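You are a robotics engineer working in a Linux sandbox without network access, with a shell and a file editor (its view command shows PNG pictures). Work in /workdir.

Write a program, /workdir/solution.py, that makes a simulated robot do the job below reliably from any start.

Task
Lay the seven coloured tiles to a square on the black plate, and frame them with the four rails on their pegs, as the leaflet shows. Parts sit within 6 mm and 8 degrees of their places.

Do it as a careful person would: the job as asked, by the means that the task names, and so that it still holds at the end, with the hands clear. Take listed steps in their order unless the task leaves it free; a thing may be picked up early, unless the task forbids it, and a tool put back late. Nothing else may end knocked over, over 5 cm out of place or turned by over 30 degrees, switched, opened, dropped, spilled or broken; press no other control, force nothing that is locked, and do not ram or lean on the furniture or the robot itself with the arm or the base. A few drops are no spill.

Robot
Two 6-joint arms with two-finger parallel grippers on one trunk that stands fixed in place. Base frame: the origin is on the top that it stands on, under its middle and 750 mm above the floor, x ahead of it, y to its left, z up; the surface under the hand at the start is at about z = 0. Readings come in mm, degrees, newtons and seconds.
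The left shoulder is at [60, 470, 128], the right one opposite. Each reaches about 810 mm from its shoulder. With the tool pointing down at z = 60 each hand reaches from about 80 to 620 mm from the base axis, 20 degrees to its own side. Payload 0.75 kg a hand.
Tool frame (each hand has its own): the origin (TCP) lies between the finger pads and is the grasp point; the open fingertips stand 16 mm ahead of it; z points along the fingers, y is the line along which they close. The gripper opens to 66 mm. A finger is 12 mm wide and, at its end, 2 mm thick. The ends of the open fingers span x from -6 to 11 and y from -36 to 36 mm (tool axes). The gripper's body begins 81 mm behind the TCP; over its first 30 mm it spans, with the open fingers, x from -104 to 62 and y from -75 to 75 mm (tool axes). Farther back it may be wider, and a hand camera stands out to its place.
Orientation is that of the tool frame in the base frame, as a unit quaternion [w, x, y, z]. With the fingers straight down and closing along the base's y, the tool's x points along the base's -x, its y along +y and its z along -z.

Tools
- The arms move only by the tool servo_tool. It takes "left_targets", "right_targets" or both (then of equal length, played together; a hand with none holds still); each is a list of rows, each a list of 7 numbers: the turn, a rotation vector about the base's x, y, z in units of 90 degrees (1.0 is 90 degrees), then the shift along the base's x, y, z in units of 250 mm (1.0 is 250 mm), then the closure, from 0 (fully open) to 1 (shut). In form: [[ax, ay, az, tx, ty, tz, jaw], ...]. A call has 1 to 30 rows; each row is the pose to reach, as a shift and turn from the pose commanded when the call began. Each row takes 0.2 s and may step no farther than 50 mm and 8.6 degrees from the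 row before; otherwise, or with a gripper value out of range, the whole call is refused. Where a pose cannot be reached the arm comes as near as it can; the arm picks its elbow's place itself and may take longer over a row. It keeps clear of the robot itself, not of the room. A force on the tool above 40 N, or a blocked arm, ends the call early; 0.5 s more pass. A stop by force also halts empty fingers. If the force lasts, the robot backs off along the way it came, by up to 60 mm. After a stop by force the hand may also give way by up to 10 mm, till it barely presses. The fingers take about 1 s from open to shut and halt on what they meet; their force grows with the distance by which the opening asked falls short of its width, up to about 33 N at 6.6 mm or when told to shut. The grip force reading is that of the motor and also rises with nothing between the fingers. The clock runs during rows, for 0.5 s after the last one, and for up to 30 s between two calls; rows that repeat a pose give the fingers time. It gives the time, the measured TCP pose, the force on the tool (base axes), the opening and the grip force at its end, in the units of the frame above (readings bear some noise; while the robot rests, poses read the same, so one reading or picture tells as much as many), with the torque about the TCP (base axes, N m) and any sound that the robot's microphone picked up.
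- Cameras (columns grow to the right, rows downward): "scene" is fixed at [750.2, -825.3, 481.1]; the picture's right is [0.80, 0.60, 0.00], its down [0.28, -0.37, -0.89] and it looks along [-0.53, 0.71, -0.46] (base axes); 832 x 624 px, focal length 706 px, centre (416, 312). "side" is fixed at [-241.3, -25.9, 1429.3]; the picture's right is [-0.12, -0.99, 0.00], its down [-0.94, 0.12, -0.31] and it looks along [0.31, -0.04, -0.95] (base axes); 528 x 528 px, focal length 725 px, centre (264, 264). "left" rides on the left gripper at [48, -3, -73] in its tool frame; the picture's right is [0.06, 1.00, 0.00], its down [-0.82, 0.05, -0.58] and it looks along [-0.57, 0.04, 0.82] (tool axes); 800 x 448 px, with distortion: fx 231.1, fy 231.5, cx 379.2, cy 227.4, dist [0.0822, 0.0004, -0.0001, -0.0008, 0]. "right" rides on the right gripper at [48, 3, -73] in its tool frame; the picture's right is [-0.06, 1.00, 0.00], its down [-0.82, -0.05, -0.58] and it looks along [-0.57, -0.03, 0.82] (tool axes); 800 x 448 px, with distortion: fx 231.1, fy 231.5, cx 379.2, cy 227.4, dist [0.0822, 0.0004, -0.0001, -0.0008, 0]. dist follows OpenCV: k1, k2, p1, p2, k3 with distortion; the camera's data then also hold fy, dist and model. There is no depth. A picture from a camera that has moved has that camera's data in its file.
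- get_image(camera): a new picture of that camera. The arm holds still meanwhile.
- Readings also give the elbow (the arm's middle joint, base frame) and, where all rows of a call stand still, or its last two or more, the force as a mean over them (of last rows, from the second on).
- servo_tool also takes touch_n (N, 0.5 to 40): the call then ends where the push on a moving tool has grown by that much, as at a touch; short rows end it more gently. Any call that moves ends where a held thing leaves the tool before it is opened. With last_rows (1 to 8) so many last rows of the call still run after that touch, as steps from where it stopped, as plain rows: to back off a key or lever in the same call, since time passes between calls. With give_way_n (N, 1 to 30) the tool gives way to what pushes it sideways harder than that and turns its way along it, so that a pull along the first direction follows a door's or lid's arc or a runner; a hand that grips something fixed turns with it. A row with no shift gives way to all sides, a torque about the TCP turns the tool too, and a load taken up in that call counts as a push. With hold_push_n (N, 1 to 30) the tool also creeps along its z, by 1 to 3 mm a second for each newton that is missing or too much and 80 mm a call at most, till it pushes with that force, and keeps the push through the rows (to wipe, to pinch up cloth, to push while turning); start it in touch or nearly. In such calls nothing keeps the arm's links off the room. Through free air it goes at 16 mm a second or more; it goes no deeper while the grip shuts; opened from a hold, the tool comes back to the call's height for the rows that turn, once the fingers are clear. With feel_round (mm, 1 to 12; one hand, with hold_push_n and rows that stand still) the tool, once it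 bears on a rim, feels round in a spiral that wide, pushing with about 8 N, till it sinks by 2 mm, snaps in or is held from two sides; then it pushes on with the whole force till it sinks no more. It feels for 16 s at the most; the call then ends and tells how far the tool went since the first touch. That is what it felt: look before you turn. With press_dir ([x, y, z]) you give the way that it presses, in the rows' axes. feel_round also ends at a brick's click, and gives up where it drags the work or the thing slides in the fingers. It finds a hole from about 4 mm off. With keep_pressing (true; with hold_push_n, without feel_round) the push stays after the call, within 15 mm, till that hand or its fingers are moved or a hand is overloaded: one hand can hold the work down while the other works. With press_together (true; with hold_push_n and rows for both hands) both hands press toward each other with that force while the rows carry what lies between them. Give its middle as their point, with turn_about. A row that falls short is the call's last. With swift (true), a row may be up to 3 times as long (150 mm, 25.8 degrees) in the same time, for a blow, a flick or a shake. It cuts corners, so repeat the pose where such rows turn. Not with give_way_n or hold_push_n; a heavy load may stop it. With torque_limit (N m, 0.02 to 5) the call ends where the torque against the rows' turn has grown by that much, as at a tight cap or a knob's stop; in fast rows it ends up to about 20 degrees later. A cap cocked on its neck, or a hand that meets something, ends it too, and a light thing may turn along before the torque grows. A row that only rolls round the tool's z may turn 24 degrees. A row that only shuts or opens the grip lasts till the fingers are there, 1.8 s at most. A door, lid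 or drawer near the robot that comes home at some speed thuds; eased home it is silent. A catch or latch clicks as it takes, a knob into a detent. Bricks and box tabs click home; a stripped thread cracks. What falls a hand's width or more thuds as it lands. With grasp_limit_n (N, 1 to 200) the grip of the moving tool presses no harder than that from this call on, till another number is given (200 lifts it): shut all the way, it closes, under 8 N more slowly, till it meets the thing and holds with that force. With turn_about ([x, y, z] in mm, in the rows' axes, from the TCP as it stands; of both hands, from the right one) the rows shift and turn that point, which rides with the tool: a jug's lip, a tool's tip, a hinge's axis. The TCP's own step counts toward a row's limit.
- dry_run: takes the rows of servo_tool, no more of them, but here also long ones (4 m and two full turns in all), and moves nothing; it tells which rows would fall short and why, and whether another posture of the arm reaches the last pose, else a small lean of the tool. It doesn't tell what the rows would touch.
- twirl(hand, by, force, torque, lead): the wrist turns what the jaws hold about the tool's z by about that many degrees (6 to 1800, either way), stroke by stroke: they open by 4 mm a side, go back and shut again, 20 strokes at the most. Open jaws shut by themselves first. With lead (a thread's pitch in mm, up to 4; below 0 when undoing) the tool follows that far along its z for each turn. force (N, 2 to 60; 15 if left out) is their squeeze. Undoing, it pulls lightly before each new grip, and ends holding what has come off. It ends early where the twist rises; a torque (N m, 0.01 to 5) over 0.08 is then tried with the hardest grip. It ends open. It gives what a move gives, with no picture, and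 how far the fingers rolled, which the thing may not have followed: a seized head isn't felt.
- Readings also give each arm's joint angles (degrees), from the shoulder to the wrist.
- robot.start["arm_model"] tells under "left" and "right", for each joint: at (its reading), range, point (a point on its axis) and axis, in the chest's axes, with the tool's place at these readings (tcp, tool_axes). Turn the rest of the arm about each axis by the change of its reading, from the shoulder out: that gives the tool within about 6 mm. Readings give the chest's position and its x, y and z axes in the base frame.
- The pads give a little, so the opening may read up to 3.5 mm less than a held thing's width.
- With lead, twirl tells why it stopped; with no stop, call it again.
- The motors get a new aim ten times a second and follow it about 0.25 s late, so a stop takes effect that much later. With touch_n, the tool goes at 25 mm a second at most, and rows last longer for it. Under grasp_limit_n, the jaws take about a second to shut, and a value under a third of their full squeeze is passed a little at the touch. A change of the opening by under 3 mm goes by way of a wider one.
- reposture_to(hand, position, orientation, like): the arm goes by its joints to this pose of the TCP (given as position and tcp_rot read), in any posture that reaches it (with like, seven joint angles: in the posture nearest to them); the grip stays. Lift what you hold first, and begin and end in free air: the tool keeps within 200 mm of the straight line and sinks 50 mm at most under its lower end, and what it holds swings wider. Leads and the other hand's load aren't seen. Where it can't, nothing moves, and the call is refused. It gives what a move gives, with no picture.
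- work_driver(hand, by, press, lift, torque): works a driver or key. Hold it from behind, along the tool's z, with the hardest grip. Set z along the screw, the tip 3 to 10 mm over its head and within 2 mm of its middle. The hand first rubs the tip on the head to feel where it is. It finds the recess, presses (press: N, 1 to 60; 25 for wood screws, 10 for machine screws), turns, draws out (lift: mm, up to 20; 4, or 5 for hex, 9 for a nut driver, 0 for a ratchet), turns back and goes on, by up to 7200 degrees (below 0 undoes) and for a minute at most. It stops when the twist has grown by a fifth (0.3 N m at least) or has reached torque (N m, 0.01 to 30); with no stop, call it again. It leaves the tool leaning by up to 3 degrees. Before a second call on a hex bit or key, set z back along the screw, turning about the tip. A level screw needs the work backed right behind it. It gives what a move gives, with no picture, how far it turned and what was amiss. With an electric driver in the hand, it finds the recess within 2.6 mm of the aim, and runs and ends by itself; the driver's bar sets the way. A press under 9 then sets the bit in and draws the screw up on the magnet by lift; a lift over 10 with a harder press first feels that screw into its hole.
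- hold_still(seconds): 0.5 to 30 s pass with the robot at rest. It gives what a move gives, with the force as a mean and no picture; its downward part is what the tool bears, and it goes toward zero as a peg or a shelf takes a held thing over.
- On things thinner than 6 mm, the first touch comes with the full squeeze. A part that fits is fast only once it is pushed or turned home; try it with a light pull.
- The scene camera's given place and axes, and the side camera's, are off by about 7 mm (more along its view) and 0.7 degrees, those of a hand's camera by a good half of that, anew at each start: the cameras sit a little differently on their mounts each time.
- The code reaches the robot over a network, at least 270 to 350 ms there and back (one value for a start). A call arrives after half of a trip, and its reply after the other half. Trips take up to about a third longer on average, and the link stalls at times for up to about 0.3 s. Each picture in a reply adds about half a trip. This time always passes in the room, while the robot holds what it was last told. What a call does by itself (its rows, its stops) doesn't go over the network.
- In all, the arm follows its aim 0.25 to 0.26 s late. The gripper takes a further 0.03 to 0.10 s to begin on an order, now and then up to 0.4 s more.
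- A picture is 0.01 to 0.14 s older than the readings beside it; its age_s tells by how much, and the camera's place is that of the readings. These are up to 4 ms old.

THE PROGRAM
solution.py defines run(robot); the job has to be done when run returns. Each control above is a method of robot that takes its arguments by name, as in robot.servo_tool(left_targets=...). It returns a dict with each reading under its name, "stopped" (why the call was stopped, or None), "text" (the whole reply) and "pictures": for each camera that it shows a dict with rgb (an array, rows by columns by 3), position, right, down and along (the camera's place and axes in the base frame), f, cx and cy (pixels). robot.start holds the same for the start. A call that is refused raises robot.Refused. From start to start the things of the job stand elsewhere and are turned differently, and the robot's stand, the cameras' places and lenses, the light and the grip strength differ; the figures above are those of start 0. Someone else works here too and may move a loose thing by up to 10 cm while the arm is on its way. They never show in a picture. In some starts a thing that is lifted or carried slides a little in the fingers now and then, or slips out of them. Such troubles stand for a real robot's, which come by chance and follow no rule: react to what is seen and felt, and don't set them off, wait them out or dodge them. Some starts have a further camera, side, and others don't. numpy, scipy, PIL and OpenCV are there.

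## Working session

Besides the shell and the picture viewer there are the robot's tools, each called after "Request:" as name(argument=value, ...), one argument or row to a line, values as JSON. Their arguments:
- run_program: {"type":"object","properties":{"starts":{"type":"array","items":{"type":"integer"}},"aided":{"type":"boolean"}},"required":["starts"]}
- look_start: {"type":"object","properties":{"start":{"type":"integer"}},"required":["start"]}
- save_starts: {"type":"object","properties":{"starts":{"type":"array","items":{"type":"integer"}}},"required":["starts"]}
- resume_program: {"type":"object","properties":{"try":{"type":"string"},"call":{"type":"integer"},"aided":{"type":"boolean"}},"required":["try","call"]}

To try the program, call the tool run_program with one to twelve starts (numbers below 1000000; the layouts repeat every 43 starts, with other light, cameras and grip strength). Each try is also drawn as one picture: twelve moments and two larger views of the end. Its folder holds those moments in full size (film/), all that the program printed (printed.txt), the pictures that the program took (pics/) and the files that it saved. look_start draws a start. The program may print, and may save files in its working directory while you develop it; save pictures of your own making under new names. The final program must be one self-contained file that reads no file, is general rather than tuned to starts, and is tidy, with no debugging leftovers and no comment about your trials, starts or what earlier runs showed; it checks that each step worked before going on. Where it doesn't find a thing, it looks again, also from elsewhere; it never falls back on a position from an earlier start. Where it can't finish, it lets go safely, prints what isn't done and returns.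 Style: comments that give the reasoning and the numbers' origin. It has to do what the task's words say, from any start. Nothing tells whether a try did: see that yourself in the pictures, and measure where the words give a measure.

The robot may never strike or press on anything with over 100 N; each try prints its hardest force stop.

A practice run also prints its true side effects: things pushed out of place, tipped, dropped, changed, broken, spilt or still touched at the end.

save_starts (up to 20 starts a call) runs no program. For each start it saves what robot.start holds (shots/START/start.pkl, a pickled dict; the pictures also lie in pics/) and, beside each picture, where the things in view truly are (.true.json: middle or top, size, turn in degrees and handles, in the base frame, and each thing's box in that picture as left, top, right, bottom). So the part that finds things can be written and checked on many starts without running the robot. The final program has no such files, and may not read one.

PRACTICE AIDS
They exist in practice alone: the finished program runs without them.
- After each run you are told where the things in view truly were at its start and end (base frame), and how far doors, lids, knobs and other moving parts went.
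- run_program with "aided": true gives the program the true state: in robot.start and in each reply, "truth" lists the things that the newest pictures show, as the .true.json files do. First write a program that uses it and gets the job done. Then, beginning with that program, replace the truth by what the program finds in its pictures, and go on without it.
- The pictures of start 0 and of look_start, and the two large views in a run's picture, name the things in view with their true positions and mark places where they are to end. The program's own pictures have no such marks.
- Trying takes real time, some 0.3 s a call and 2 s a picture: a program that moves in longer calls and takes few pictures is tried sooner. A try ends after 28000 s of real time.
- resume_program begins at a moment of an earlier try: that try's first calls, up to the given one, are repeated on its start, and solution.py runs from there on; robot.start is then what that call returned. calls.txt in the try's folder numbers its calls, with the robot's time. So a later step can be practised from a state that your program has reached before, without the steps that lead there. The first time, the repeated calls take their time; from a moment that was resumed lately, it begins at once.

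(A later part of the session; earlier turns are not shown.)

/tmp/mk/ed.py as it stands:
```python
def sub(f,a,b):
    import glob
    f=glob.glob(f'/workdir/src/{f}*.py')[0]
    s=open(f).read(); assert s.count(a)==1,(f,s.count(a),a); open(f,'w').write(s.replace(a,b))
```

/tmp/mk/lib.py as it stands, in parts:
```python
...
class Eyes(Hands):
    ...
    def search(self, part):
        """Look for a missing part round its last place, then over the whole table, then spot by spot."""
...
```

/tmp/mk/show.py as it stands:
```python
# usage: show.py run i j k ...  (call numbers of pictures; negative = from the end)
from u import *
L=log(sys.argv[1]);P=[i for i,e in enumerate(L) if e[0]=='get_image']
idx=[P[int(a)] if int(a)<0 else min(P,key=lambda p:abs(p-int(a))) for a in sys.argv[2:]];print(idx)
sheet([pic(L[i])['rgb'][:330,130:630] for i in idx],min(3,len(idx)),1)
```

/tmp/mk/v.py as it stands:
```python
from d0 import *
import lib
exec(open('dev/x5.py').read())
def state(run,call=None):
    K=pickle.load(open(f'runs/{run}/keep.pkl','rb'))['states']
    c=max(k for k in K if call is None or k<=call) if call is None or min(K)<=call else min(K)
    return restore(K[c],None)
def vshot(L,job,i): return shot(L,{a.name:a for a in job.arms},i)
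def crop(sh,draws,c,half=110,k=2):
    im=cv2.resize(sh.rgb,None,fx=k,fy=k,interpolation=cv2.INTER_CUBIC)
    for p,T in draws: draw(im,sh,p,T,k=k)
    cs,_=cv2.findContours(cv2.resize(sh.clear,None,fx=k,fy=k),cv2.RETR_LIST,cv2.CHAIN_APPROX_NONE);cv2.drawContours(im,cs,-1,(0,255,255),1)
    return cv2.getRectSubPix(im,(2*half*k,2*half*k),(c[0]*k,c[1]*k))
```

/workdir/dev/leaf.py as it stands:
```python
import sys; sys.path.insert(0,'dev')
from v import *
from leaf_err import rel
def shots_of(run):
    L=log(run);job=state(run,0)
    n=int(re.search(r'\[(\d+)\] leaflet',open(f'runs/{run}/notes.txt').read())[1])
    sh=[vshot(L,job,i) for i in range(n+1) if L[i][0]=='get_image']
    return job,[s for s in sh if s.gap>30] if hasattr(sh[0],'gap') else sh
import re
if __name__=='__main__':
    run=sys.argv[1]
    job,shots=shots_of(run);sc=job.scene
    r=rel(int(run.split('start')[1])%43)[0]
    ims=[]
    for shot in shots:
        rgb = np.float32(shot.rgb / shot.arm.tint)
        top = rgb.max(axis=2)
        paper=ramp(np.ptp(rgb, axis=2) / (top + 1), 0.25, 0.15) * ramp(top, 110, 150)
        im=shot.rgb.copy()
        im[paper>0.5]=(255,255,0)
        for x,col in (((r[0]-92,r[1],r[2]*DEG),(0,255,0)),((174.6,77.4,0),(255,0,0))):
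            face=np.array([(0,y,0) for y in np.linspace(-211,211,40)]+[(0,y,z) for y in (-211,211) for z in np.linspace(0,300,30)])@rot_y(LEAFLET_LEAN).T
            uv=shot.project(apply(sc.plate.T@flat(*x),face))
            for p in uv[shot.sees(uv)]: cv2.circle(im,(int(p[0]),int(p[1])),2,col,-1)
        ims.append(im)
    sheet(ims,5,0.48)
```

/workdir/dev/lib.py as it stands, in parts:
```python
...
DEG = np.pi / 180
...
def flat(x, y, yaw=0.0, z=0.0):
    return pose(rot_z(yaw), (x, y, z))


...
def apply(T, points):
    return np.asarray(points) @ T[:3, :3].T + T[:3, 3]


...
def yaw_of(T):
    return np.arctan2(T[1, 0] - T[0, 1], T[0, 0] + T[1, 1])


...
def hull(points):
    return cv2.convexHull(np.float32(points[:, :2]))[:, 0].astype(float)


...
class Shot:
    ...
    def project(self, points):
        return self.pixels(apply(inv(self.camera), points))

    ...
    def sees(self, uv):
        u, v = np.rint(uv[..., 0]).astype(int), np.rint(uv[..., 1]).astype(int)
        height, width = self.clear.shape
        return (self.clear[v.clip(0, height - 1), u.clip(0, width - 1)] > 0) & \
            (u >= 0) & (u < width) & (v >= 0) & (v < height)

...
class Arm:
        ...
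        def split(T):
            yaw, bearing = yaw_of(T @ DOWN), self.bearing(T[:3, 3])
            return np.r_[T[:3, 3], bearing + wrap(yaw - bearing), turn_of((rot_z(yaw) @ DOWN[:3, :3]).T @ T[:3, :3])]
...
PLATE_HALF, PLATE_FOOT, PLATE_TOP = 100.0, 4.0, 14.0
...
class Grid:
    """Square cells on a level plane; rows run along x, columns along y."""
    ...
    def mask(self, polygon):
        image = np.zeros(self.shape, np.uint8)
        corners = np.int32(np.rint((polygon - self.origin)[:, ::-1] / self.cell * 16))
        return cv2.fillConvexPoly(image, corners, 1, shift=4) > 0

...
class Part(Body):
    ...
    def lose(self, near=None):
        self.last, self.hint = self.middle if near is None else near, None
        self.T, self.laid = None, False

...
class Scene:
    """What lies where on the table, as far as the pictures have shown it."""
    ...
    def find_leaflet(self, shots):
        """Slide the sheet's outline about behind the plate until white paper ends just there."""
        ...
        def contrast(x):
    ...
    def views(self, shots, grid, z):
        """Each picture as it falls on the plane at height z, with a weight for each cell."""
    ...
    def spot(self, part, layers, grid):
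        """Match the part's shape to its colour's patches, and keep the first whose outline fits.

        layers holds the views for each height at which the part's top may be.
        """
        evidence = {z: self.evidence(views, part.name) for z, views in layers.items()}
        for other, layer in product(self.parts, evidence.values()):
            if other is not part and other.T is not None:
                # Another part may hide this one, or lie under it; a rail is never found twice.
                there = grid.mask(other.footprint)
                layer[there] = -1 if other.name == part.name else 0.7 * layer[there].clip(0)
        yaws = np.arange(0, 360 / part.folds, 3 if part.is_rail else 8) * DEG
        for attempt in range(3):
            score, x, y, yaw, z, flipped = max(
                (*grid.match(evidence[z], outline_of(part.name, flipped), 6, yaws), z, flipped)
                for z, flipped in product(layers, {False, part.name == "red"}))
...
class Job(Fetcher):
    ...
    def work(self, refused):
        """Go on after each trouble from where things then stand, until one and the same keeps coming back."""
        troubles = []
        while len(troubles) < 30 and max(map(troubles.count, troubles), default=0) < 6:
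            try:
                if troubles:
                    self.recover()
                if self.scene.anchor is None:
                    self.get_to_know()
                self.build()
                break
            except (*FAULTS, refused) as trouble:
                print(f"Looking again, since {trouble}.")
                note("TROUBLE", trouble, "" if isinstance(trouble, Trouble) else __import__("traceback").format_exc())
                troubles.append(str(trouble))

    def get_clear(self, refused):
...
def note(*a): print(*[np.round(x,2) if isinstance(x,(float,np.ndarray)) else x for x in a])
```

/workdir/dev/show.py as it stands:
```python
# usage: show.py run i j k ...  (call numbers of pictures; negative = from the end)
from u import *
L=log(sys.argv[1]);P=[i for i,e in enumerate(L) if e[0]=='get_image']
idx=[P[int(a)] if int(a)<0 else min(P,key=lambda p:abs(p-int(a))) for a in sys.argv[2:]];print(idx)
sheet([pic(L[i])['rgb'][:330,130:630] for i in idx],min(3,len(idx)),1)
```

```bash
cd /workdir; sed -n 2395,2700p runs/045_start295/notes.txt | grep -v "  laid\|inspected\|  plate" | cut -c1-170 | head -70; python3 dev/show.py 045_start295 1166 1168 1170 1215 1218 1226
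```

```text
[1159]   rehearse [ 0.19  1.5  -0.34]
[1160]   rehearse [ 1.33 -0.48 -0.41]
[1161]   entry [0. 0.] [ 0.06 -1.65  3.44] [ 2.7 -5.5  0.6]
[1162] TROUBLE the left hand was stopped on its way down: stopped in row 8 (left hand): the held thing left the tool; the commanded pose is now the measured one 
[1164] TROUBLE a rail slipped out of the fingers 
[1167] move left [230.63 -33.63 130.  ] -90.0 1 miss [-3.61 -0.81  1.27] None
[1169] move left [270. 440. 210.] -45.0 1 miss [ 2.91 -2.13 -1.61] None
[1170] move right [215.63 -48.63 130.  ] 0.0 1 miss [-2.39 -2.49 -4.85] None
[1171]   measure rail [407.05 -35.59  28.59] 98.41 tilt 86.76 0.65 1.79 [0.43 0.29 0.46 0.43 0.51 0.06]
[1171] spot rail 0.77 5 False 0.79 [413.02 -35.03  28.93] 86.76
[1172] move right [306.78 -21.39 105.  ] 0.0 1 miss [ 3.74 -0.33 -1.18] None
[1174] move right [321.78 -36.39 105.  ] 90.0 1 miss [-2.04  3.26  3.92] None
[1175]   measure rail [333.03 -94.68  14.22] 1.75 tilt 0.1 0.98 0.12 [0.98 1.01]
[1175]   measure rail [310.66  51.8   14.01] -178.25 tilt 0.06 0.97 0.3 [0.97 1.  ]
[1175]   measure green [321.6    8.99  14.24] 1.67 tilt 0.07 1.0 0.26 [1.   1.03]
[1175]   measure purple [278.93  17.9   14.67] 1.53 tilt 0.05 0.98 0.19 [0.98 1.01]
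[1175]   measure red [275.39 -40.34  14.68] 1.7 tilt 0.01 0.87 0.18 [0.87 0.9  0.64 0.56 0.58 0.31 0.32 0.88]
[1175]   measure orange [301.51 -23.62  14.56] 1.42 tilt 0.02 0.99 0.25 [0.99 1.02]
[1175]   measure yellow [352.41  30.77  14.46] 1.82 tilt 0.01 0.94 0.4 [0.94 0.97]
[1175]   measure blue [324.36 -65.05  14.34] 1.56 tilt 0.04 0.96 0.21 [0.96 0.99]
[1175]   measure pink [365.03 -21.01  14.16] 1.57 tilt 0.09 0.96 0.23 [0.96 0.99]
[1175] relocate rail right 0.0 0.0 to [ 365.   -165.4    16.89] 0.0
[1176] move right [412.86 -35.2   86.92] 95.47 1 miss [ 0.91 -2.62 -1.32] None
[1177]   measure rail [407.05 -35.59  28.59] 98.41 tilt 86.76 0.0 5.87 [-0.3  -0.06 -0.06 -0.14 -0.14 -0.14 -0.14 -0.06 -0.3 ]
[1177]   measure rail [407.05 -35.59  28.59] 98.41 tilt 86.76 0.0 5.87 [-0.3  -0.06 -0.06 -0.14 -0.14 -0.14 -0.14 -0.06 -0.3 ]
[1177] TROUBLE a rail is no longer where it was 
[1180] move right [361.05 -65.03 130.  ] 30.0 1 miss [-1.99 -0.47  1.98] None
[1182] move right [443.02 -86.99 130.  ] 120.0 1 miss [-0.05  2.14 -1.89] None
[1183]   measure rail [324.6   69.15  12.43] -4.09 tilt 4.96 0.26 2.16 [-0.02  0.2   0.14  0.12  0.11  0.  ]
[1183]   measure rail [324.6   69.15  12.43] -4.09 tilt 4.96 0.26 2.16 [-0.02  0.2   0.14  0.12  0.11  0.  ]
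[1184] move right [295.52  20.51  85.  ] 60.0 1 miss [ 0.55  0.19 -0.18] None
[1186] move right [ 270. -440.  210.] 45.0 1 miss [ 0.18 -1.    2.29] None
[1187] move left [340.52  72.47  85.  ] 180.0 1 miss [-2.45  2.73  0.5 ] None
[1188]   measure rail [415.67 -40.03  19.68] 88.52 tilt 38.18 0.5 7.66 [0.31 0.01 0.36 0.28 0.03 0.23]
[1188]   measure rail [ 335.77 -119.36   14.07] 1.69 tilt 0.01 0.62 1.07 [0.62 0.21 0.62 0.21 0.33 0.59]
[1188] spot rail 0.59 5 False 0.57 [ 335.77 -119.36   20.07] 0.01
[1189] move left [317.46 -11.28 105.  ] -60.0 1 miss [ 2.96  0.87 -1.97] None
[1191] move left [270. 440. 210.] -45.0 1 miss [-4.82 -1.53  1.32] None
[1192] move right [311.97 -31.77 105.  ] 30.0 1 miss [-3.83  0.27 -2.86] None
[1193]   measure rail [334.03 -95.62  14.32] 1.28 tilt 0.02 0.94 0.24 [0.93 0.97]
[1193]   measure rail [396.52 -11.93  14.39] 90.82 tilt 0.03 0.95 0.28 [0.95 0.98]
[1193]   measure rail [312.64  50.88  14.1 ] -178.81 tilt 0.06 0.89 0.21 [0.89 0.92 0.34 0.89]
[1193]   measure green [323.11   8.    14.4 ] 1.21 tilt 0.04 1.0 0.22 [1.   1.03]
[1193]   measure purple [280.5   17.39  14.46] 1.16 tilt 0.02 1.0 0.15 [1.   1.03]
[1193]   measure red [276.6  -40.77  14.9 ] 1.45 tilt 0.01 0.95 0.18 [0.95 0.98]
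[1193]   measure orange [302.39 -25.44  14.12] 1.21 tilt 0.03 0.98 0.25 [0.98 1.01]
[1193]   measure yellow [354.13  29.55  14.66] 1.15 tilt 0.0 0.98 0.27 [0.98 1.01]
[1193]   measure blue [325.34 -65.98  14.56] 1.26 tilt 0.03 0.97 0.24 [0.97 1.  ]
[1193]   measure pink [366.41 -22.42  14.28] 1.18 tilt 0.09 0.94 0.23 [0.94 0.97]
[1193] relocate rail right 6.3 1.5 to [ 352.5 -170.    10. ] 180.0
[1195] move right [ 335.77 -119.36   76.07] -178.31 1 miss [3.73 1.18 2.76] None
[1196]   measure rail [ 335.14 -118.7    14.35] 0.98 tilt 0.66 0.25 1.72 [-0.    0.19  0.04 -0.14 -0.14 -0.03 -0.01]
[1196]   measure rail [ 335.04 -118.69   19.54] 0.53 tilt 0.58 0.25 1.51 [ 0.01  0.19  0.01  0.07 -0.14  0.19 -0.04]
[1196] TROUBLE a rail is no longer where it was 
[1200] move right [ 320.77 -119.36  130.  ] 0.0 1 miss [ 0.92 -0.5   1.34] None
[1202] move right [ 335.77 -134.36  130.  ] 90.0 1 miss [-0.68 -1.2  -2.19] None
[1203]   measure rail [339.87  71.04  13.61] 1.45 tilt 0.0 0.25 1.49 [ 0.05  0.03  0.05  0.13 -0.06  0.25]
[1203]   measure rail [311.75  33.89  14.33] 1.2 tilt 0.01 0.75 0.73 [-0.3  -0.06 -0.14 -0.14 -0.14  0.44  0.33  0.45]
[1203] spot rail 0.47 41 False 0.22 [311.75  33.89  20.33] 0.01
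[1204] move right [306.52 -21.19 105.  ] 0.0 1 miss [-3.74  1.09 -1.83] None
[1206] move right [321.52 -36.19 105.  ] 90.0 1 miss [ 3.69 -0.18  1.68] None
[1207]   measure rail [332.68 -94.46  14.46] 1.6 tilt 0.06 0.98 0.12 [0.98 1.01]
[1207]   measure rail [394.77 -10.52  14.46] 91.11 tilt 0.03 0.99 0.27 [0.99 1.02]
[1207]   measure rail [310.66  52.01  14.11] -178.35 tilt 0.07 0.96 0.3 [0.96 0.99]
[1207]   measure red [275.06 -40.09  14.83] 1.54 tilt 0.01 0.87 0.19 [0.87 0.9  0.62 0.55 0.56 0.31 0.3  0.87]
[1207]   measure orange [301.21 -23.36  14.84] 1.33 tilt 0.03 0.99 0.26 [0.99 1.02]
[1207]   measure blue [324.03 -64.81  14.52] 1.41 tilt 0.03 0.96 0.21 [0.96 0.99]
[1207] relocate rail left 24.48 3.5 to [315. 105.   0.] 0.0
[1208] move right [ 270. -440.  210.] 45.0 1 miss [-1.97  0.26 -1.09] None
[1209] move left [311.43  48.89  76.33] -178.8 1 miss [3.9  1.19 1.13] None
[1164, 1168, 1171, 1215, 1218, 1226]
```

View /workdir/v/a.png

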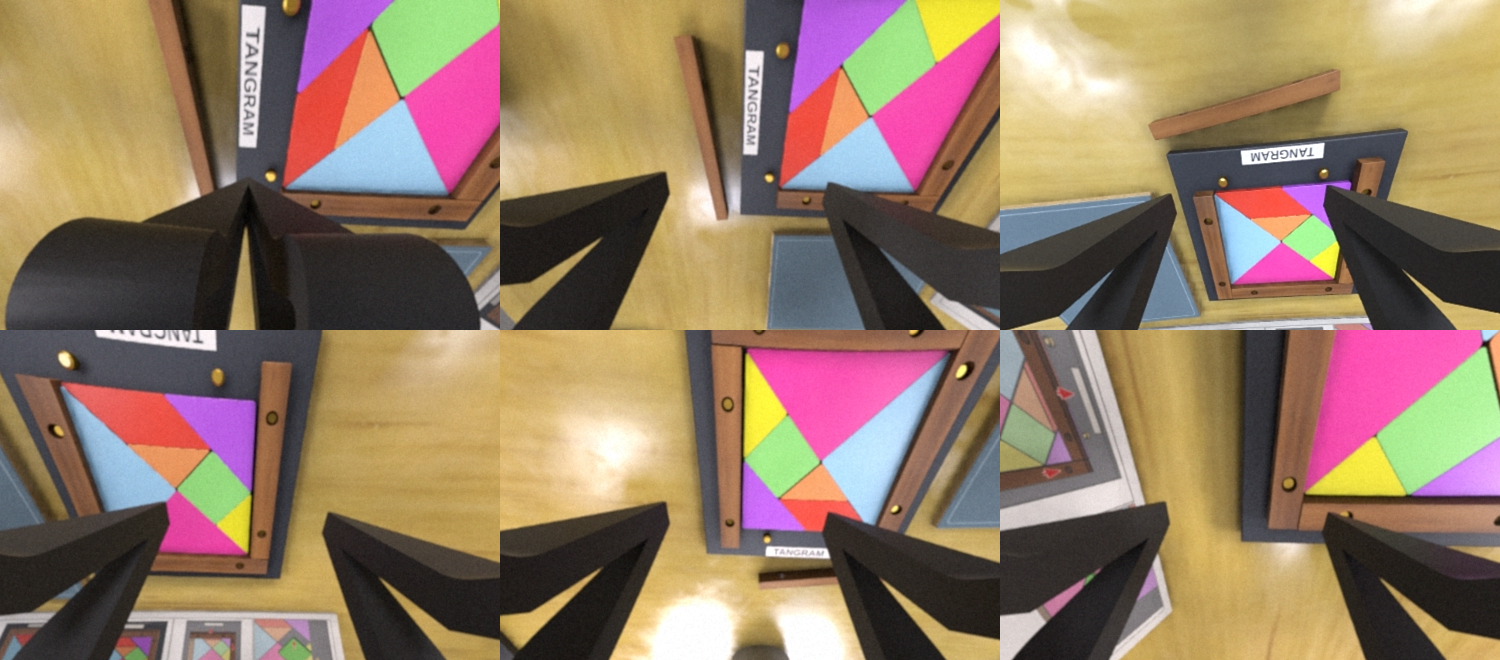

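```bash
cd /workdir; sed -n 1868,2400p runs/045_start295/notes.txt | grep "entry\|seat\|held\|TROUBLE\|fetch\|relocate\|overhang" | cut -c1-150; cat src/p3_arm.py | sed -n '/def go/,$p'
```

```text
[944] TROUBLE a rail is no longer where it was 
[955] overhang [0.64, 0.64, -2.85, -1.74]
[955] fetch rail left 1.5 1.5
[968]   held rail [-0.65 -0.08  0.06  0.06 -0.01 -0.07] 0.81 0.81 gap 16.8
[970]   held rail [-1.11 -0.08 -0.25  0.04 -0.14 -0.1 ] 0.91 0.91 gap 16.8
[972]   held rail [-1.09 -0.04 -0.04  0.02 -0.3  -0.05] 0.91 0.91 gap 16.8
[975]   entry [0. 0.] [-0.35 -0.6   1.37] [ 0.  -3.   0.2]
[976]   seat 3.0 [ 0.69 -1.85  9.83] [-4.1  5.3 12.4]
[978]   held rail [-1.1  -0.08 -0.13  0.01 -0.24  0.05] 0.87 0.87 gap 16.8
[981]   entry [0. 0.] [-1.14 -2.18  1.2 ] [-0.8  1.9 -0.3]
[983]   held rail [-1.2  -0.05  0.23 -0.    0.31  0.06] 0.94 0.96 gap 16.8
[985]   entry [0. 0.] [-0.69 -0.95  3.26] [-3.7  4.1 -1.2]
[987]   held rail [-1.17 -0.06 -0.09 -0.03  0.26  0.06] 0.89 0.89 gap 16.8
[991]   entry [0.9 0. ] [0.14 1.11 1.23] [-0.5  0.6  0.5]
[992]   seat 3.0 [ 1.08 -0.74  9.49] [-5.3  7.9 13.2]
[994]   held rail [-1.2  -0.1  -0.04  0.    0.54  0.15] 0.81 0.74 gap 16.8
[998]   entry [0.  0.9] [-0.75 -0.5   2.05] [-2.6  3.1  1. ]
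[999]   seat 3.0 [ 0.39 -1.58 10.4 ] [ 0.6 -2.  17.5]
[1001]   held rail [-1.32 -0.03 -0.26 -0.02  1.02  0.19] 0.8 0.87 gap 16.8
[1005]   entry [-0.9  0. ] [-0.01 -1.29  1.88] [ 2.9 -4.2  0.6]
[1006]   seat 3.0 [ 1.23 -2.52  9.95] [-1.4  1.1 12.2]
[1008]   held rail [-1.34 -0.12 -0.74  0.01  1.22  0.21] 0.87 0.68 gap 16.8
[1010]   entry [-0.  -0.9] [-0.81  0.9   1.63] [-1.9  1.2 -0.2]
[1011]   seat 3.0 [0.2  0.28 9.6 ] [-1.9  2.9 12.5]
[1013]   held rail [-1.45 -0.07 -0.13  0.01  1.77  0.17] 0.87 0.63 gap 16.8
[1016]   entry [1.5 0. ] [ 0.61 -0.27  2.92] [-3.3  4.7  0.4]
[1018]   held rail [-1.51 -0.09 -0.51  0.04  2.25  0.21] 0.94 0.64 gap 16.8
[1021]   entry [0.46 1.43] [-0.71 -1.81  3.62] [-2.7  4.2  1.3]
[1023]   held rail [-1.6  -0.05 -1.96  0.01  3.05  0.09] 0.78 0.82 gap 16.8
[1026]   entry [-1.21  0.88] [-0.1  -0.06  2.06] [ 1.6 -1.9  1.7]
[1027]   seat 3.0 [ 0.41 -0.71 10.21] [-4.4  7.  15.2]
[1029]   held rail [-1.75 -0.03 -1.94  0.01  3.88  0.05] 0.78 0.84 gap 16.8
[1032]   entry [-1.21 -0.88] [ 0.72 -0.05  2.35] [-4.1  5.6 -1.6]
[1033]   seat 3.0 [ 2.22 -1.79 10.11] [-1.3  3.1 13.6]
[1035]   held rail [-1.78 -0.15 -1.97  0.01  3.93  0.25] 0.95 0.95 gap 16.8
[1038]   entry [ 0.46 -1.43] [-0.71 -2.27  2.63] [-3.9  5.1 -1.2]
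[1038] TROUBLE a rail does not go onto its pegs 
[1040]   held rail [-1.83 -0.09 -2.07 -0.02  4.38  0.14] 0.93 0.91 gap 16.8
[1043]   held rail [-2.18 -0.1  -2.17 -0.    4.4   0.13] 0.8 0.8 gap 16.8
[1069] overhang [0.75, 0.61, -2.84, -1.69]
[1069] fetch rail left 3.0 3.0
[1081]   held rail [ 1.58 -0.07  0.7   0.   -0.49  0.18] 0.87 0.85 gap 17.8
[1084]   held rail [ 2.96 -0.05  1.24  0.01 -0.2   0.08] 0.91 0.91 gap 16.8
[1086]   held rail [ 2.95 -0.06  1.36  0.03 -0.16  0.18] 0.94 0.83 gap 16.8
[1088]   entry [0. 0.] [-1.43  0.97  1.38] [-1.8  0.4 -0.2]
[1090]   held rail [ 2.94 -0.01  1.38  0.02  0.    0.17] 0.92 0.92 gap 16.8
[1093]   entry [0. 0.] [-1.52 -0.73  0.61] [-3.5  3.7 -0.7]
[1095]   held rail [ 2.96 -0.06  1.15  0.    0.32  0.15] 0.94 0.94 gap 16.8
[1099]   entry [0. 0.] [-1.3  -0.12  1.61] [-3.6  4.3 -1.9]
[1100]   seat 3.0 [-1.41 -0.04  4.32] [ 0.4 -1.8  1.4]
[1101]   seat -2.0 [-1.44 -0.47  1.83] [-1.7 -0.1 12.3]
[1102]   held rail [ 2.91 -0.01  1.74  0.01  0.45  0.1 ] 0.94 0.94 gap 16.8
[1102]   seated [-1.94 -0.55  1.5   0.  ] 0.08
[1110] overhang [-0.01, 0.65, -2.84, -1.35]
[1123] relocate rail right 9.73 4.5 to [190.  -32.5   0. ] 90.0
[1134]   held rail [-0.69 -0.55 -0.32 -0.01  0.38  0.78] 0.89 0.89 gap 17.4
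[1136]   held rail [-0.89 -0.61  0.11 -0.01  0.59  0.72] 0.89 0.86 gap 17.4
[1141] fetch rail left 0.0 0.0
[1154]   held rail [-0.49 -0.09 -2.9  -0.01 -0.7   0.09] 0.87 0.87 gap 16.8
[1156]   held rail [ 0.31 -0.02 -2.18 -0.03 -0.77  0.15] 0.83 0.89 gap 16.8
[1158]   held rail [ 0.33  0.01 -2.12 -0.02 -0.83  0.26] 0.92 0.94 gap 16.8
[1161]   entry [0. 0.] [ 0.06 -1.65  3.44] [ 2.7 -5.5  0.6]
    def go(self, *poses, step=35.0, **options):
        path = sum((self.line(A, B, step) for A, B in zip((self.hand,) + poses, poses)), [])
        return self.follow([self.joints_for(T) for T in path], **options)

    def rise(self, height):
        """Back out along the fingers, gently, since they may be close beside something; then straight up."""
        out = [self.hand @ flat(0, 0, 0, -d) for d in (3.5, 11)]
        up = [raised(out[1], k * max(height - 11, 0)) for k in (0.45, 1)]
        return self.follow([self.joints_for(T) for T in out + up], trust=0.5)

    def relax(self):
        """Stay where the hand is, without pressing on whatever it touches."""
        self.follow([], trust=0.0, rest=True)

    def land(self, T, trust, slant=np.zeros(3)):
        """Come down on T, with every joint arriving from the same side each time. Returns the miss.

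        slant is how far to the side the hand still is, for each millimetre of height.
        """
        q = self.joints_for(T)
        # Shoulder and elbow both have to move well, else one of them sticks.
        change = q - self.joints_for(raised(T, 5))
        share = np.clip(change[2] / change[1], 0.5, 2)
        back = (forward(self.shoulder, q - 0.01 * np.array([0, 1, share, 0, -1 - share, 0]))
                - forward(self.shoulder, q))[:3, 3]
        back = max((STROKE * (back / back[2] + k * slant) for k in (1, 1.4, 0.7)),
                   key=lambda back: min(*abs(q - self.joints_for(moved(T, back)))[1:3], 1.2 * DEG))
        down = [self.joints_for(moved(T, k * back)) for k in (1, 0.74, 0.5, 0.3, 0.15, 0.06, 0)]
        aside = np.array([1, 0, 0, 1.5, 0, 1.5]) * DEG
        hand = self.hand
        climb = T[2, 3] + STROKE - hand[2, 3]
        up = [self.joints_for(raised(hand, k * climb)) for k in ((0.2, 0.6, 1) if climb > 22 else ())]
        stopped = self.follow(up + [down[0] - aside, down[0] - aside / 2] + down, trust, rest=True)
        if stopped:
            raise Trouble(f"the {self.name} hand was stopped on its way down: {stopped}")
        return self.hand[:3, 3] - T[:3, 3]

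    def aim_gap(self, gap):
        """The opening to ask for in the rows to come."""
        self.jaw = float(np.clip(1 - gap / OPEN, 0, 1))

    def set_gap(self, gap):
        self.aim_gap(gap)
        self.send([self.command])

    def lengthen(self, length):
        """Take the fingertips as that much farther out; the camera stays where it is."""
        self.errors[11] += length
        self.mount = flat(0, 0, 0, -length) @ self.mount

    def would_reach(self, way, poses):
        """The robot's own word on whether, coming by that way, it reaches the poses without meeting itself."""
        rows = self.rows([forward(self.shoulder, self.joints_for(T)) for T in way + poses])
        text = self.robot.dry_run(**{self.name + "_targets": rows})["text"]
        short = text.partition("fall short")[2].partition("(")[0].replace(",", " ").split()
        return not any(word.isdigit() and int(word) > len(way) for word in short)

    def look(self):
        picture = self.robot.get_image(camera=self.name)["pictures"][self.name]
        u, _, v = np.linalg.svd(np.array([picture["right"], picture["down"], picture["along"]]).T)
        q = inverse(self.shoulder, pose(u @ v, picture["position"]) @ inv(tool_camera(self.side)))
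        # The picture's pose is steadier than the readings, and has a zero of its own.
        self.bias = self.bias + 0.4 * (q - self.q)
        self.q = q
        return Shot(self, picture, q)
```

```bash
cd /workdir; for f in runs/04[15]_start*/notes.txt; do echo -n "$(basename $(dirname $f)): "; grep "entry\|seated\|TROUBLE a rail" $f | awk '/entry/{n++} /seated/{printf "%d ", n; n=0} /TROUBLE/{printf "[%d!] ", n; n=0} END{print ""}'; done; sed -n '/^class Body/,/^class Part/p' src/p5_parts.py src/p1_geometry.py; sed -n '/^class Grid/,/^$^$/p' src/p2_camera.py src/p1_geometry.py src/p4_plate.py | head -70
```

```text
041_start217: [1!] 6 1 [9!] [0!] 2 1 
041_start218: 1 1 1 1 
041_start221: 9 3 1 1 
041_start228: 7 1 [0!] 1 
041_start239: 1 1 3 1 
041_start244: 1 1 [0!] 2 1 
041_start247: 2 1 1 1 
041_start248: 1 1 
041_start249: 1 1 1 1 
041_start250: 1 1 [0!] [0!] 1 3 
041_start253: 1 1 1 1 
041_start255: 6 1 2 1 
045_start258: 11 1 1 1 
045_start262: 1 2 [0!] 1 [12!] 5 
045_start267: 1 1 
045_start270: 1 1 1 1 
045_start272: 6 1 1 1 
045_start273: [0!] [0!] 1 1 3 [0!] 3 
045_start278: 1 1 5 1 
045_start285: 5 2 1 1 
045_start286: 1 1 1 1 
045_start289: 9 1 1 2 
045_start295: [0!] 6 [0!] 1 [0!] [12!] 3 [1!] [0!] [0!] [0!] [0!] 
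045_start297: [7!] 1 1 [0!] 1 1 
class Body:
    """A convex prism that stands on z = 0 of its frame; T is its pose, None while unknown."""

    def __init__(self, outline, height, T=None):
        self.outline, self.height, self.T = outline, height, T
        n = normals(outline)
        self.normals = np.vstack([at_height(n, 0), (0, 0, 1), (0, 0, -1)])
        self.offsets = np.r_[np.sum(outline * n, axis=1), height, 0]
        self.corners = np.vstack([at_height(outline, 0), at_height(outline, height)])

    def beyond(self, points):
        """How far points lie beyond each face."""
        return apply(inv(self.T), points) @ self.normals.T - self.offsets

    def hides(self, eye, points):
        """Whether the body, grown sideways by a millimetre, lies between the eye and each point."""
        start, end = (self.beyond(p) - (self.normals[:, 2] == 0) for p in (eye, points))
        t = start / np.where(abs(start - end) < 1e-9, 1e-9, start - end)
        enter = np.where(start > end, t, 0).max(axis=-1).clip(0)
        leave = np.where(start <= end, t, 1).min(axis=-1)
        return (enter < leave) & ((1 - enter) * norm(points - eye, axis=-1) > 2)

    @property
    def footprint(self):
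        return hull(apply(self.T, self.corners))

    @property
    def top(self):
        return apply(self.T, self.corners)[:, 2].max()

    @property
    def middle(self):
        return apply(self.T, (0, 0, self.height / 2))


DOWN = pose(rot_y(np.pi))


def hand_pose(position, yaw, pitch=0.0, roll=0.0):
    """Fingers down, the camera looking toward yaw; pitch leans them that way too."""
    return pose(rot_z(yaw) @ rot_y(np.pi - pitch) @ rot_x(roll), position)


# ---------------------------------------------------------------- kinematics
# Link sizes and joint ranges are those of robot.start["arm_model"].

UPPER_ARM = np.array([59.55, 0.0, 300.0])
FOREARM, WRIST_TO_TCP, TCP_TO_TIP = 300.0, 199.7, 16.0
JOINT_LOW = np.array([-170, -100, 24, -170, 8, -168]) * DEG     # elbow: 13 deg short of straight
JOINT_HIGH = np.array([170, 67, 172, 170, 123, 168]) * DEG


def forward(shoulder, q):
    R = rot_z(q[0]) @ rot_y(q[1])
    p = shoulder + R @ UPPER_ARM
    R = R @ rot_y(q[2])
    p = p + R[:, 2] * FOREARM
    R = R @ rot_z(q[3]) @ rot_y(q[4]) @ rot_z(q[5])
    return pose(R, p + R[:, 2] * WRIST_TO_TCP)


def inverse(shoulder, T):
    """Elbow-up joint angles for a TCP pose; out of reach, the arm comes out straight."""
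    w = T[:3, 3] - T[:3, 2] * WRIST_TO_TCP - shoulder
    upper, crank = norm(UPPER_ARM), np.arctan2(UPPER_ARM[0], UPPER_ARM[2])
    bend = np.arccos(np.clip((w @ w - upper ** 2 - FOREARM ** 2) / (2 * upper * FOREARM), -1, 1))
    lean = np.arctan2(norm(w[:2]), w[2]) - np.arctan2(FOREARM * np.sin(bend), upper + FOREARM * np.cos(bend))
    waist = np.arctan2(w[1], w[0])
    M = (rot_z(waist) @ rot_y(lean + bend)).T @ T[:3, :3]
    return np.array([waist, lean - crank, bend + crank, np.arctan2(M[1, 2], M[0, 2]),
                     np.arccos(np.clip(M[2, 2], -1, 1)), np.arctan2(M[2, 1], -M[2, 0])])
class Grid:
    """Square cells on a level plane; rows run along x, columns along y."""

    def __init__(self, x0, x1, y0, y1, cell):
        self.origin, self.cell = np.array([x0, y0], float), cell
        self.points = np.stack(np.meshgrid(np.arange(x0, x1, cell), np.arange(y0, y1, cell), indexing="ij"), -1)
        self.shape = self.points.shape[:2]

    def view(self, shot, z):
        """The picture as it falls on the plane at height z, and where it shows that plane."""
        uv = shot.project(np.dstack([self.points, np.full(self.shape, z)]))
        return shot.colours(uv), shot.sees(uv)

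    def index(self, points):
        cells = np.int32((points[..., :2] - self.origin) / self.cell).clip(0, np.array(self.shape) - 1)
        return cells[..., 0], cells[..., 1]

    def mask(self, polygon):
        image = np.zeros(self.shape, np.uint8)
        corners = np.int32(np.rint((polygon - self.origin)[:, ::-1] / self.cell * 16))
        return cv2.fillConvexPoly(image, corners, 1, shift=4) > 0

    def match(self, evidence, polygon, rim, yaws):
        """Best (score, x, y, yaw) of a shape with evidence of +1 inside and -1 on a rim round it."""
        size = int((norm(polygon, axis=1).max() + 2 * rim) / self.cell) + 1
        offsets = np.stack(np.mgrid[-size:size + 1, -size:size + 1], -1) * self.cell
        best = (-np.inf, 0, 0, 0)
        for yaw in yaws:
            beyond = outside(offsets, polygon @ rot_z(yaw)[:2, :2].T)
            inner, border = beyond < 0, (beyond > 0.25 * rim) & (beyond < rim)
            kernel = np.float32(0.6 * inner / inner.sum() - 0.4 * border / border.sum())
            score = cv2.filter2D(np.float32(evidence), -1, kernel, borderType=cv2.BORDER_CONSTANT)
            i = np.unravel_index(score.argmax(), self.shape)
            best = max(best, (score[i], *self.points[i], yaw))
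        return best


def plate_like(rgb):
    """Dark and without hue; the rails' board is bluer and lighter."""
    top = rgb.max(axis=-1)
    return ramp(top, 165, 140) * ramp(np.ptp(rgb, axis=-1) / (top + 15), 0.3, 0.22)


def spot_plate(shots, laid=(), board=None):
    """The plate's rough pose, from pictures of any part of it; the laid parts count as plate, the board does not."""
    grid = Grid(80, 540, -300, 320, 5.0)
    votes, views = np.zeros(grid.shape), np.zeros(grid.shape)
    for shot in shots:
        rgb, seen = grid.view(shot, PLATE_TOP)
        votes += seen * (2 * np.max([plate_like(rgb)] + [coloured(shot, rgb, part.name) for part in laid], axis=0) - 1)
        views += seen
    evidence = votes / np.maximum(views, 1)
    if board is not None and board.T is not None:
        evidence[grid.mask(board.footprint)] = -1
    square = box(-PLATE_HALF, PLATE_HALF, -PLATE_HALF, PLATE_HALF)
    return flat(*grid.match(evidence, square, 24, np.arange(-45, 45, 3) * DEG)[1:])


def plate_edges(shot, T, reach, bodies, sides):
    """Sightings of the plate's outline against the lighter table, and how many there should be."""
    def judge(inner, outer):
        warmer = (outer - inner) @ (1.0, 0.5, -0.5)
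        return ramp(warmer, 15, 50) * (np.ptp(inner, axis=-1) < 50)

    M = inv(shot.camera) @ T
    eye, sightings, wanted = inv(M)[:3, 3], [], 0
    beside = [body.footprint for body in bodies if body.T is not None and body.middle[2] < PLATE_TOP]
    for k in sides:
        R = rot_z(k * np.pi / 2)
        t = np.arange(-94.0, 95, 4)
```

```bash
cd /workdir; cat > /tmp/b.py <<'E'
import re,glob,numpy as np
np.set_printoptions(precision=1,suppress=True,linewidth=200)
def arr(s): return [np.array(x.split(),float) for x in re.findall(r'\[([-\d. e+]+)\]',s)[1:]]
rows=[]
for f in sorted(glob.glob('runs/0[34]*/notes.txt')):
    if int(f[5:8])<36: continue
    tries=[];last=None;k=0
    for l in open(f):
        if ' move ' in l:
            m=re.search(r'move (\w+) \[(.*?)\] (\S+)',l);mv=(m[1],np.array(m[2].split(),float),float(m[3]))
        if ' fetch ' in l: tries=[]
        if 'entry' in l:
            a=arr(l);tries.append([a[0],a[1],None])
        if 'seat 3.0' in l: tries[-1][2]=arr(l)[0]
        if 'seated' in l:
            s=arr(l)[0];k+=1
            print(f[5:18],k,mv[0],'yaw',round(mv[2]),'n',len(tries),'seated',s[:2], 'fails',[tuple((t[0]+t[2][:2]).round(1).tolist()) for t in tries[:-1] if t[2] is not None],'ok entry',tries[-1][0]+tries[-1][1][:2]) if len(tries)>2 else None
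            rows.append((k,mv[0]=='left',mv[2],len(tries),*s[:2]))
rows=np.array(rows)
for k in (1,2,3,4):
  for h in (0,1):
    for y in (-90,0,90,180):
        r=rows[(rows[:,0]==k)&(rows[:,1]==h)&(abs((rows[:,2]-y+180)%360-180)<45)]
        if len(r): print(k,'left' if h else 'right',y,len(r),'tries',r[:,3].mean().round(1),'seated',r[:,4:].mean(0),r[:,4:].std(0))
E
python3 /tmp/b.py
```

```text
040_start173/ 3 right yaw -180 n 3 seated [ 0.1 -0.1] fails [(0.5, 0.1)] ok entry [0.9 0.1]
040_start174/ 4 left yaw -90 n 10 seated [-0.5  1.9] fails [(-0.7, -0.9)] ok entry [-1.4  0.1]
040_start177/ 3 right yaw 179 n 6 seated [-0.   0.3] fails [(1.1, 0.8), (0.9, 0.6), (1.0, 1.3), (1.1, 1.1), (0.6, 0.4)] ok entry [-0.4 -0.2]
040_start185/ 3 right yaw 180 n 8 seated [1.4 0.2] fails [(0.4, 2.5), (0.3, 2.8), (1.2, 0.7), (0.7, 3.3), (-0.9, 1.0)] ok entry [1.5 0.6]
040_start197/ 3 left yaw 180 n 3 seated [ 0.8 -0.2] fails [(0.2, -1.6)] ok entry [ 0.2 -1. ]
040_start198/ 4 left yaw -90 n 5 seated [-0.8  0.6] fails [] ok entry [-0.9  0.5]
041_start217/ 1 right yaw -91 n 6 seated [0.1 0.8] fails [(-0.7, 0.5), (2.1, 1.6), (-0.5, 1.1), (2.4, 2.2)] ok entry [-1.6  0. ]
041_start221/ 1 left yaw -91 n 9 seated [0.3 1. ] fails [(1.2, 0.2), (0.4, 0.3), (1.5, -0.4), (0.5, -0.1), (0.5, 0.0), (-1.2, -2.0), (1.0, -2.7), (0.6, 0.2)] ok entry [-0.2  1.7]
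041_start221/ 2 right yaw 179 n 3 seated [0.1 0.4] fails [] ok entry [ 0.8 -0.7]
041_start228/ 1 right yaw 90 n 7 seated [ 0.2 -0.2] fails [(0.5, 0.8), (0.2, 0.2), (2.5, 2.6), (2.0, 1.8), (1.5, 2.9), (1.2, 1.2)] ok entry [-0.6 -1.4]
041_start239/ 3 left yaw 0 n 3 seated [-1.1 -0.2] fails [] ok entry [-0.8 -0.2]
041_start250/ 4 left yaw -92 n 3 seated [0.1 1.2] fails [] ok entry [-0.3  1.1]
041_start255/ 1 left yaw -90 n 6 seated [-0.3  0.9] fails [(-0.4, -1.5), (2.1, -0.9)] ok entry [-1.3  0.1]
045_start258/ 1 right yaw -90 n 11 seated [-1.7 -0.1] fails [(1.4, 0.4), (1.6, 0.9), (0.3, 1.9), (0.1, 1.2), (-1.3, 0.2), (4.2, 1.4), (0.8, 2.7), (0.2, 0.8)] ok entry [-0.4 -0.8]
045_start262/ 4 left yaw -91 n 5 seated [-1.1  1.9] fails [(-0.3, -2.4)] ok entry [-1.2  1.6]
045_start272/ 1 left yaw 91 n 6 seated [-0.   0.4] fails [(0.5, 0.1)] ok entry [-0.5  0.9]
045_start273/ 3 right yaw 179 n 3 seated [0.1 0.2] fails [] ok entry [0.3 0.3]
045_start273/ 4 left yaw -91 n 3 seated [-0.7  1. ] fails [(-0.8, 0.7), (-0.4, -0.5)] ok entry [-0.4  0.2]
045_start278/ 3 left yaw -180 n 5 seated [-0.2 -0.4] fails [(0.4, -1.1), (0.2, -1.2), (0.7, -1.0), (0.3, -1.7)] ok entry [-0.8  0.7]
045_start285/ 1 left yaw -89 n 5 seated [-0.1  0.5] fails [(0.7, 0.0), (2.2, -0.9), (0.4, 0.2), (1.3, -0.3)] ok entry [-0.   1.4]
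045_start289/ 1 left yaw -91 n 9 seated [0.1 1.1] fails [(0.6, 0.2), (0.7, 0.2), (0.3, 0.4), (1.8, -0.5), (-0.7, -1.9), (2.5, -3.4), (3.4, -1.6)] ok entry [-0.3  0.8]
045_start295/ 1 right yaw 92 n 6 seated [0.4 0.5] fails [] ok entry [-0.5 -1.2]
045_start295/ 3 left yaw 1 n 3 seated [-1.9 -0.6] fails [] ok entry [-1.3 -0.1]
1 right -90 4 tries 4.8 seated [-0.4  0.3] [0.7 0.6]
1 right 90 13 tries 1.9 seated [0.3 0.2] [0.2 0.4]
1 left -90 18 tries 2.4 seated [0.1 0.1] [0.2 0.6]
1 left 90 1 tries 6.0 seated [-0.   0.4] [0. 0.]
2 right 0 23 tries 1.0 seated [0.4 0.2] [0.5 0.3]
2 right 180 12 tries 1.3 seated [0.  0.2] [0.4 0.2]
2 left 0 1 tries 1.0 seated [ 0.1 -0.3] [0. 0.]
3 right 0 3 tries 1.0 seated [0.1 0.1] [0.4 0.3]
3 right 180 7 tries 3.3 seated [0.4 0.2] [0.5 0.1]
3 left 0 14 tries 1.5 seated [-0.1 -0.3] [0.7 0.2]
3 left 180 10 tries 1.8 seated [ 0.6 -0.4] [0.4 0.2]
4 right 90 22 tries 1.1 seated [ 0.  -0.5] [0.3 0.8]
4 left -90 10 tries 3.1 seated [-0.3  0.9] [0.4 0.7]
```

```bash
cd /workdir; cp -r src src_045; python3 - <<'E'
import sys; sys.path.insert(0,'dev')
from ed import sub
sub('p6','''        def contrast(x):
            total = 0
            for shot, paper in zip(shots, papers):
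                a, b = (shot.project(apply(self.plate.T @ flat(*x), p)) for p in (inner, outer))
                both = shot.sees(a) & shot.sees(b)
                total += paper[tuple(np.int32(a[both] + 0.5).T[::-1])].sum()
                total -= paper[tuple(np.int32(b[both] + 0.5).T[::-1])].sum()
            return total

        x = np.array([PLATE_HALF + 70, 0.0, 0.0])
        for ranges in ((70, 200, 20 * DEG), (30, 100, 6 * DEG), (8, 12, 2 * DEG)):
            for step in np.diag(ranges):
                x = max((x + k * step for k in np.linspace(-1, 1, 41)), key=contrast)
        note("leaflet", x, float(contrast(x)))
        if contrast(x) > 100:
''','''        def contrast(x):
            """White inside counts most: a white wall may lie outside, and each of the panels has a white edge too."""
            total, count = 0, 300       # so that a place which is hardly in view never wins
            for shot, paper in zip(shots, papers):
                a, b = (shot.project(apply(self.plate.T @ flat(*x), p)) for p in (inner, outer))
                both = shot.sees(a) & shot.sees(b)
                total += paper[tuple(np.int32(a[both] + 0.5).T[::-1])].sum()
                total -= paper[tuple(np.int32(b[both] + 0.5).T[::-1])].sum() / 2.5
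                count += both.sum()
            return total / count

        x = np.array([PLATE_HALF + 70, 0.0, 0.0])
        for ranges in ((70, 200, 20 * DEG), (30, 120, 6 * DEG), (15, 120, 3 * DEG), (8, 12, 2 * DEG)):
            for step in np.diag(ranges):
                x = max((x + k * step for k in np.linspace(-1, 1, 41)), key=contrast)
        note("leaflet", x, float(contrast(x)))
        if contrast(x) > 0.1:
''')
E
./build.sh dev/x5.py; cat > dev/leaf3.py <<'E'
import sys; sys.path.insert(0,'dev')
from leaf import *
import lib,time
for run in sys.argv[1:]:
    run=run.split('/')[-1]
    try: job,shots=shots_of(run)
    except Exception as e: print(run,'skip',repr(e)[:50]);continue
    sc=job.scene;old=sc.leaflet.T
    out=[]
    lib.note=lambda *a:out.append(a)
    t=time.time();lib.Scene.find_leaflet(sc,shots)
    d=sc.leaflet.T[:2,3]-old[:2,3]
    print(run,d.round(1),round((yaw_of(sc.leaflet.T)-yaw_of(old))/DEG,1),out,round(time.time()-t,1),flush=True)
E
(python3 dev/leaf3.py runs/045_* runs/039_* > /tmp/l1.txt 2>&1 &) ; python3 dev/leaf3.py runs/041_* runs/040_* > /tmp/l2.txt 2>&1; sleep 10; cat /tmp/l1.txt /tmp/l2.txt
```

```text
045_start258 [0.2 0.6] 0.2 [('leaflet', array([172.  , -14.6 ,   0.01]), 0.7484372504525127)] 3.1
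045_start262 [1.  0.8] -0.2 [('leaflet', array([184.5 , -11.8 ,   0.01]), 0.6317567139100342)] 3.0
045_start267 [ -2.2 -91.7] 0.3 [('leaflet', array([174.35, -14.8 ,   0.  ]), 0.4925676672629478)] 3.0
045_start270 [3.4 2.2] -0.0 [('leaflet', array([172.75, -14.2 ,   0.01]), 0.6620139898255814)] 2.8
045_start272 [2.1 1.7] -0.4 [('leaflet', array([173.45, -14.2 ,   0.01]), 0.6036184140539896)] 2.9
045_start273 [ 0.1 -2.2] 0.7 [('leaflet', array([172.35, -17.  ,   0.01]), 0.5557958876981763)] 2.7
045_start278 [1.9 2.1] -0.3 [('leaflet', array([181.25, -33.  ,   0.02]), 0.38554751724693387)] 2.7
045_start285 [1.5 1.1] -0.2 [('leaflet', array([180.9 , -30.  ,  -0.02]), 0.7324012484067735)] 2.8
045_start286 [-1.9 -2.9] 1.0 [('leaflet', array([172.35, -17.6 ,   0.01]), 0.6706129925805817)] 2.9
045_start289 [ 1.  -0.2] -0.4 [('leaflet', array([179.4 ,  -1.2 ,   0.04]), 0.6430780451901249)] 2.9
045_start295 [0.2 0.5] 0.1 [('leaflet', array([170.  , -28.8 ,   0.02]), 0.6761961829528477)] 2.9
045_start297 [ 0.5 -1.1] 0.0 [('leaflet', array([171.6, -14. ,   0. ]), 0.7146488279948351)] 2.9
039_start150 skip KeyError('states')
041_start217 [2.8 2. ] -0.6 [('leaflet', array([174.25, -12.4 ,   0.01]), 0.6329624682599275)] 2.9
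041_start218 [0.8 1.3] 0.1 [('leaflet', array([172.  , -16.  ,   0.01]), 0.6548768320391255)] 3.0
041_start221 [1.1 0.8] -0.4 [('leaflet', array([179.  ,  -8.2 ,  -0.01]), 0.7275262175306763)] 3.0
041_start228 [0.5 2.6] 0.1 [('leaflet', array([182.5 ,  -7.  ,  -0.01]), 0.70774771973466)] 2.8
041_start239 [-2.1  0. ] 0.6 [('leaflet', array([173.5 , -18.8 ,  -0.01]), 0.6884910642142732)] 2.9
041_start244 [-0.3 -0.4] 0.2 [('leaflet', array([181.75, -12.4 ,   0.01]), 0.7156399824166507)] 2.6
041_start247 [0.1 0.6] 0.0 [('leaflet', array([181.6 ,  -4.  ,  -0.02]), 0.7303587396460843)] 2.7
041_start248 [0.8 0.5] -0.1 [('leaflet', array([174.75, -16.  ,   0.01]), 0.679917282010609)] 2.7
041_start249 [0.9 0.7] -0.3 [('leaflet', array([176.25,   0.  ,   0.01]), 0.5824354545269452)] 2.9
041_start250 [ 0.3 -1. ] -0.2 [('leaflet', array([172., -17.,   0.]), 0.6600069991090761)] 2.9
041_start253 [ 0.8 -1.6] 0.0 [('leaflet', array([176.25,  -1.8 ,   0.  ]), 0.7270856206816745)] 2.8
041_start255 [-0.5  3.1] 0.4 [('leaflet', array([175.5 , -13.  ,   0.01]), 0.6217117559896783)] 2.9
040_start173 [ 0.3 -1.7] 0.1 [('leaflet', array([179.25,  -8.8 ,   0.01]), 0.6785192389527913)] 2.8
040_start174 [1.8 2. ] -0.3 [('leaflet', array([174.25, -11.8 ,   0.  ]), 0.618108143792308)] 2.6
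040_start177 [0.5 0.3] -0.1 [('leaflet', array([172.4, -13.6,   0. ]), 0.6924125088778409)] 2.7
040_start179 [ 0.8 -1. ] -0.1 [('leaflet', array([173.15, -16.  ,   0.01]), 0.6543493549763656)] 3.0
040_start180 [-0.  -0.6] 0.8 [('leaflet', array([183.25, -14.8 ,   0.03]), 0.5648885746359472)] 2.7
040_start185 [-0.2  0.9] 0.0 [('leaflet', array([182.5,  -9.4,  -0. ]), 0.7341135348113554)] 2.8
040_start190 [1.  0.4] -0.2 [('leaflet', array([173.85, -12.4 ,   0.  ]), 0.6398763720812687)] 2.8
040_start191 [-0.5 -0.6] 0.1 [('leaflet', array([172.75, -14.8 ,   0.01]), 0.6743431965778842)] 2.8
040_start193 [0.7 0.3] -0.0 [('leaflet', array([183.25,   0.  ,  -0.01]), 0.7002253326891299)] 2.6
040_start195 [-1.  -2.8] 0.3 [('leaflet', array([173.5 , -15.4 ,   0.01]), 0.6940194087991427)] 2.7
040_start197 [1.2 1.3] -0.2 [('leaflet', array([180.5,  18.8,   0. ]), 0.6852752300248867)] 2.8
040_start198 [-0.4 -1. ] 0.3 [('leaflet', array([182.5 , -31.2 ,   0.03]), 0.7061607842994888)] 3.0
```

```bash
cd /workdir; python3 - <<'E'
import sys; sys.path.insert(0,'dev')
from ed import sub
sub('p6','''        evidence = {z: self.evidence(views, part.name) for z, views in layers.items()}
        for other, layer in product(self.parts, evidence.values()):
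''','''        def elsewhere(shot, z):
            """Where the picture shows none of the known rails; on another layer, those seem to lie elsewhere."""
            eye, shown = shot.camera[:3, 3], np.zeros(grid.shape, np.uint8)
            for rail in self.rails:
                if part.is_rail and rail.T is not None:
                    rays = apply(rail.T, rail.corners) - eye
                    shown |= grid.mask(hull(eye + rays * (z - eye[2]) / rays[:, 2:]))
            return cv2.dilate(shown, np.ones((3, 3), np.uint8)) == 0

        evidence = {z: self.evidence([(shot, rgb, weight * elsewhere(shot, z)) for shot, rgb, weight in views],
                                     part.name) for z, views in layers.items()}
        for other, layer in product(self.parts, evidence.values()):
''')
sub('pb','''        troubles = []
        while len(troubles) < 30 and max(map(troubles.count, troubles), default=0) < 6:
''','''        troubles, most = [], 0
        while len(troubles) < 20 and max(map(troubles.count, troubles), default=0) < 6:
''')
sub('pb','''                troubles.append(str(trouble))
''','''                laid = sum(part.laid for part in self.scene.parts)
                if laid > most:         # the earlier ones have been overcome
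                    troubles, most = [], laid
                troubles.append(str(trouble))
''')
E
./build.sh dev/x5.py; grep -n KEPT runs/045_start295/notes.txt | tail -3; cat > /tmp/c.py <<'E'
import sys; sys.path.insert(0,'dev')
from v import *
import lib
lib.note=lambda *a:print(*a)
run='045_start295';L=log(run)
for calls,point in (((1168,1171),(230.6,-48.6)),((1180+1,1183),(413,-35)),((1215,1218),(311,34))):
    job=state(run,1164);sc=job.scene
    part=[r for r in sc.rails if not r.laid][0];part.lose()
    P=[i for i,e in enumerate(L) if e[0]=='get_image']
    shots=[vshot(L,job,min(P,key=lambda p:abs(p-c))) for c in calls]
    grid = Grid(point[0] - 200, point[0] + 200, point[1] - 200, point[1] + 200, 2.5)
    layers = {z: sc.views(shots, grid, z) for z in range(5, 42, 6)}
    print(calls,type(sc)); lib.Scene.spot(sc,part,layers,grid)
E
python3 /tmp/c.py
```

```text
2205:[1069] KEPT
2339:[1110] KEPT
2341:[1110] KEPT
(1168, 1171) <class 'lib.Scene'>
  measure rail [187.23 -57.95   8.19] 100.15068188216094 tilt 89.96607936582815 0.7410714285714286 0.5308380637500001 [ 0.42  0.17  0.2  -0.04  0.45  0.64]
spot rail 0.6956114768981934 5 False 0.378331379859025 [193.14 -56.89   8.19] 89.96607936582816
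(1181, 1183) <class 'lib.Scene'>
(1215, 1218) <class 'lib.Scene'>
  measure rail [190.53 -59.39  -0.13] 99.31188649384694 tilt 0.013861220773756256 0.5161290322580645 1.167052755248969 [0.52 0.21 0.21 0.28 0.03 0.5 ]
spot rail 0.41185685992240906 5 False 0.35576406750262246 [190.53 -59.4    5.87] 0.013861220773756256
```

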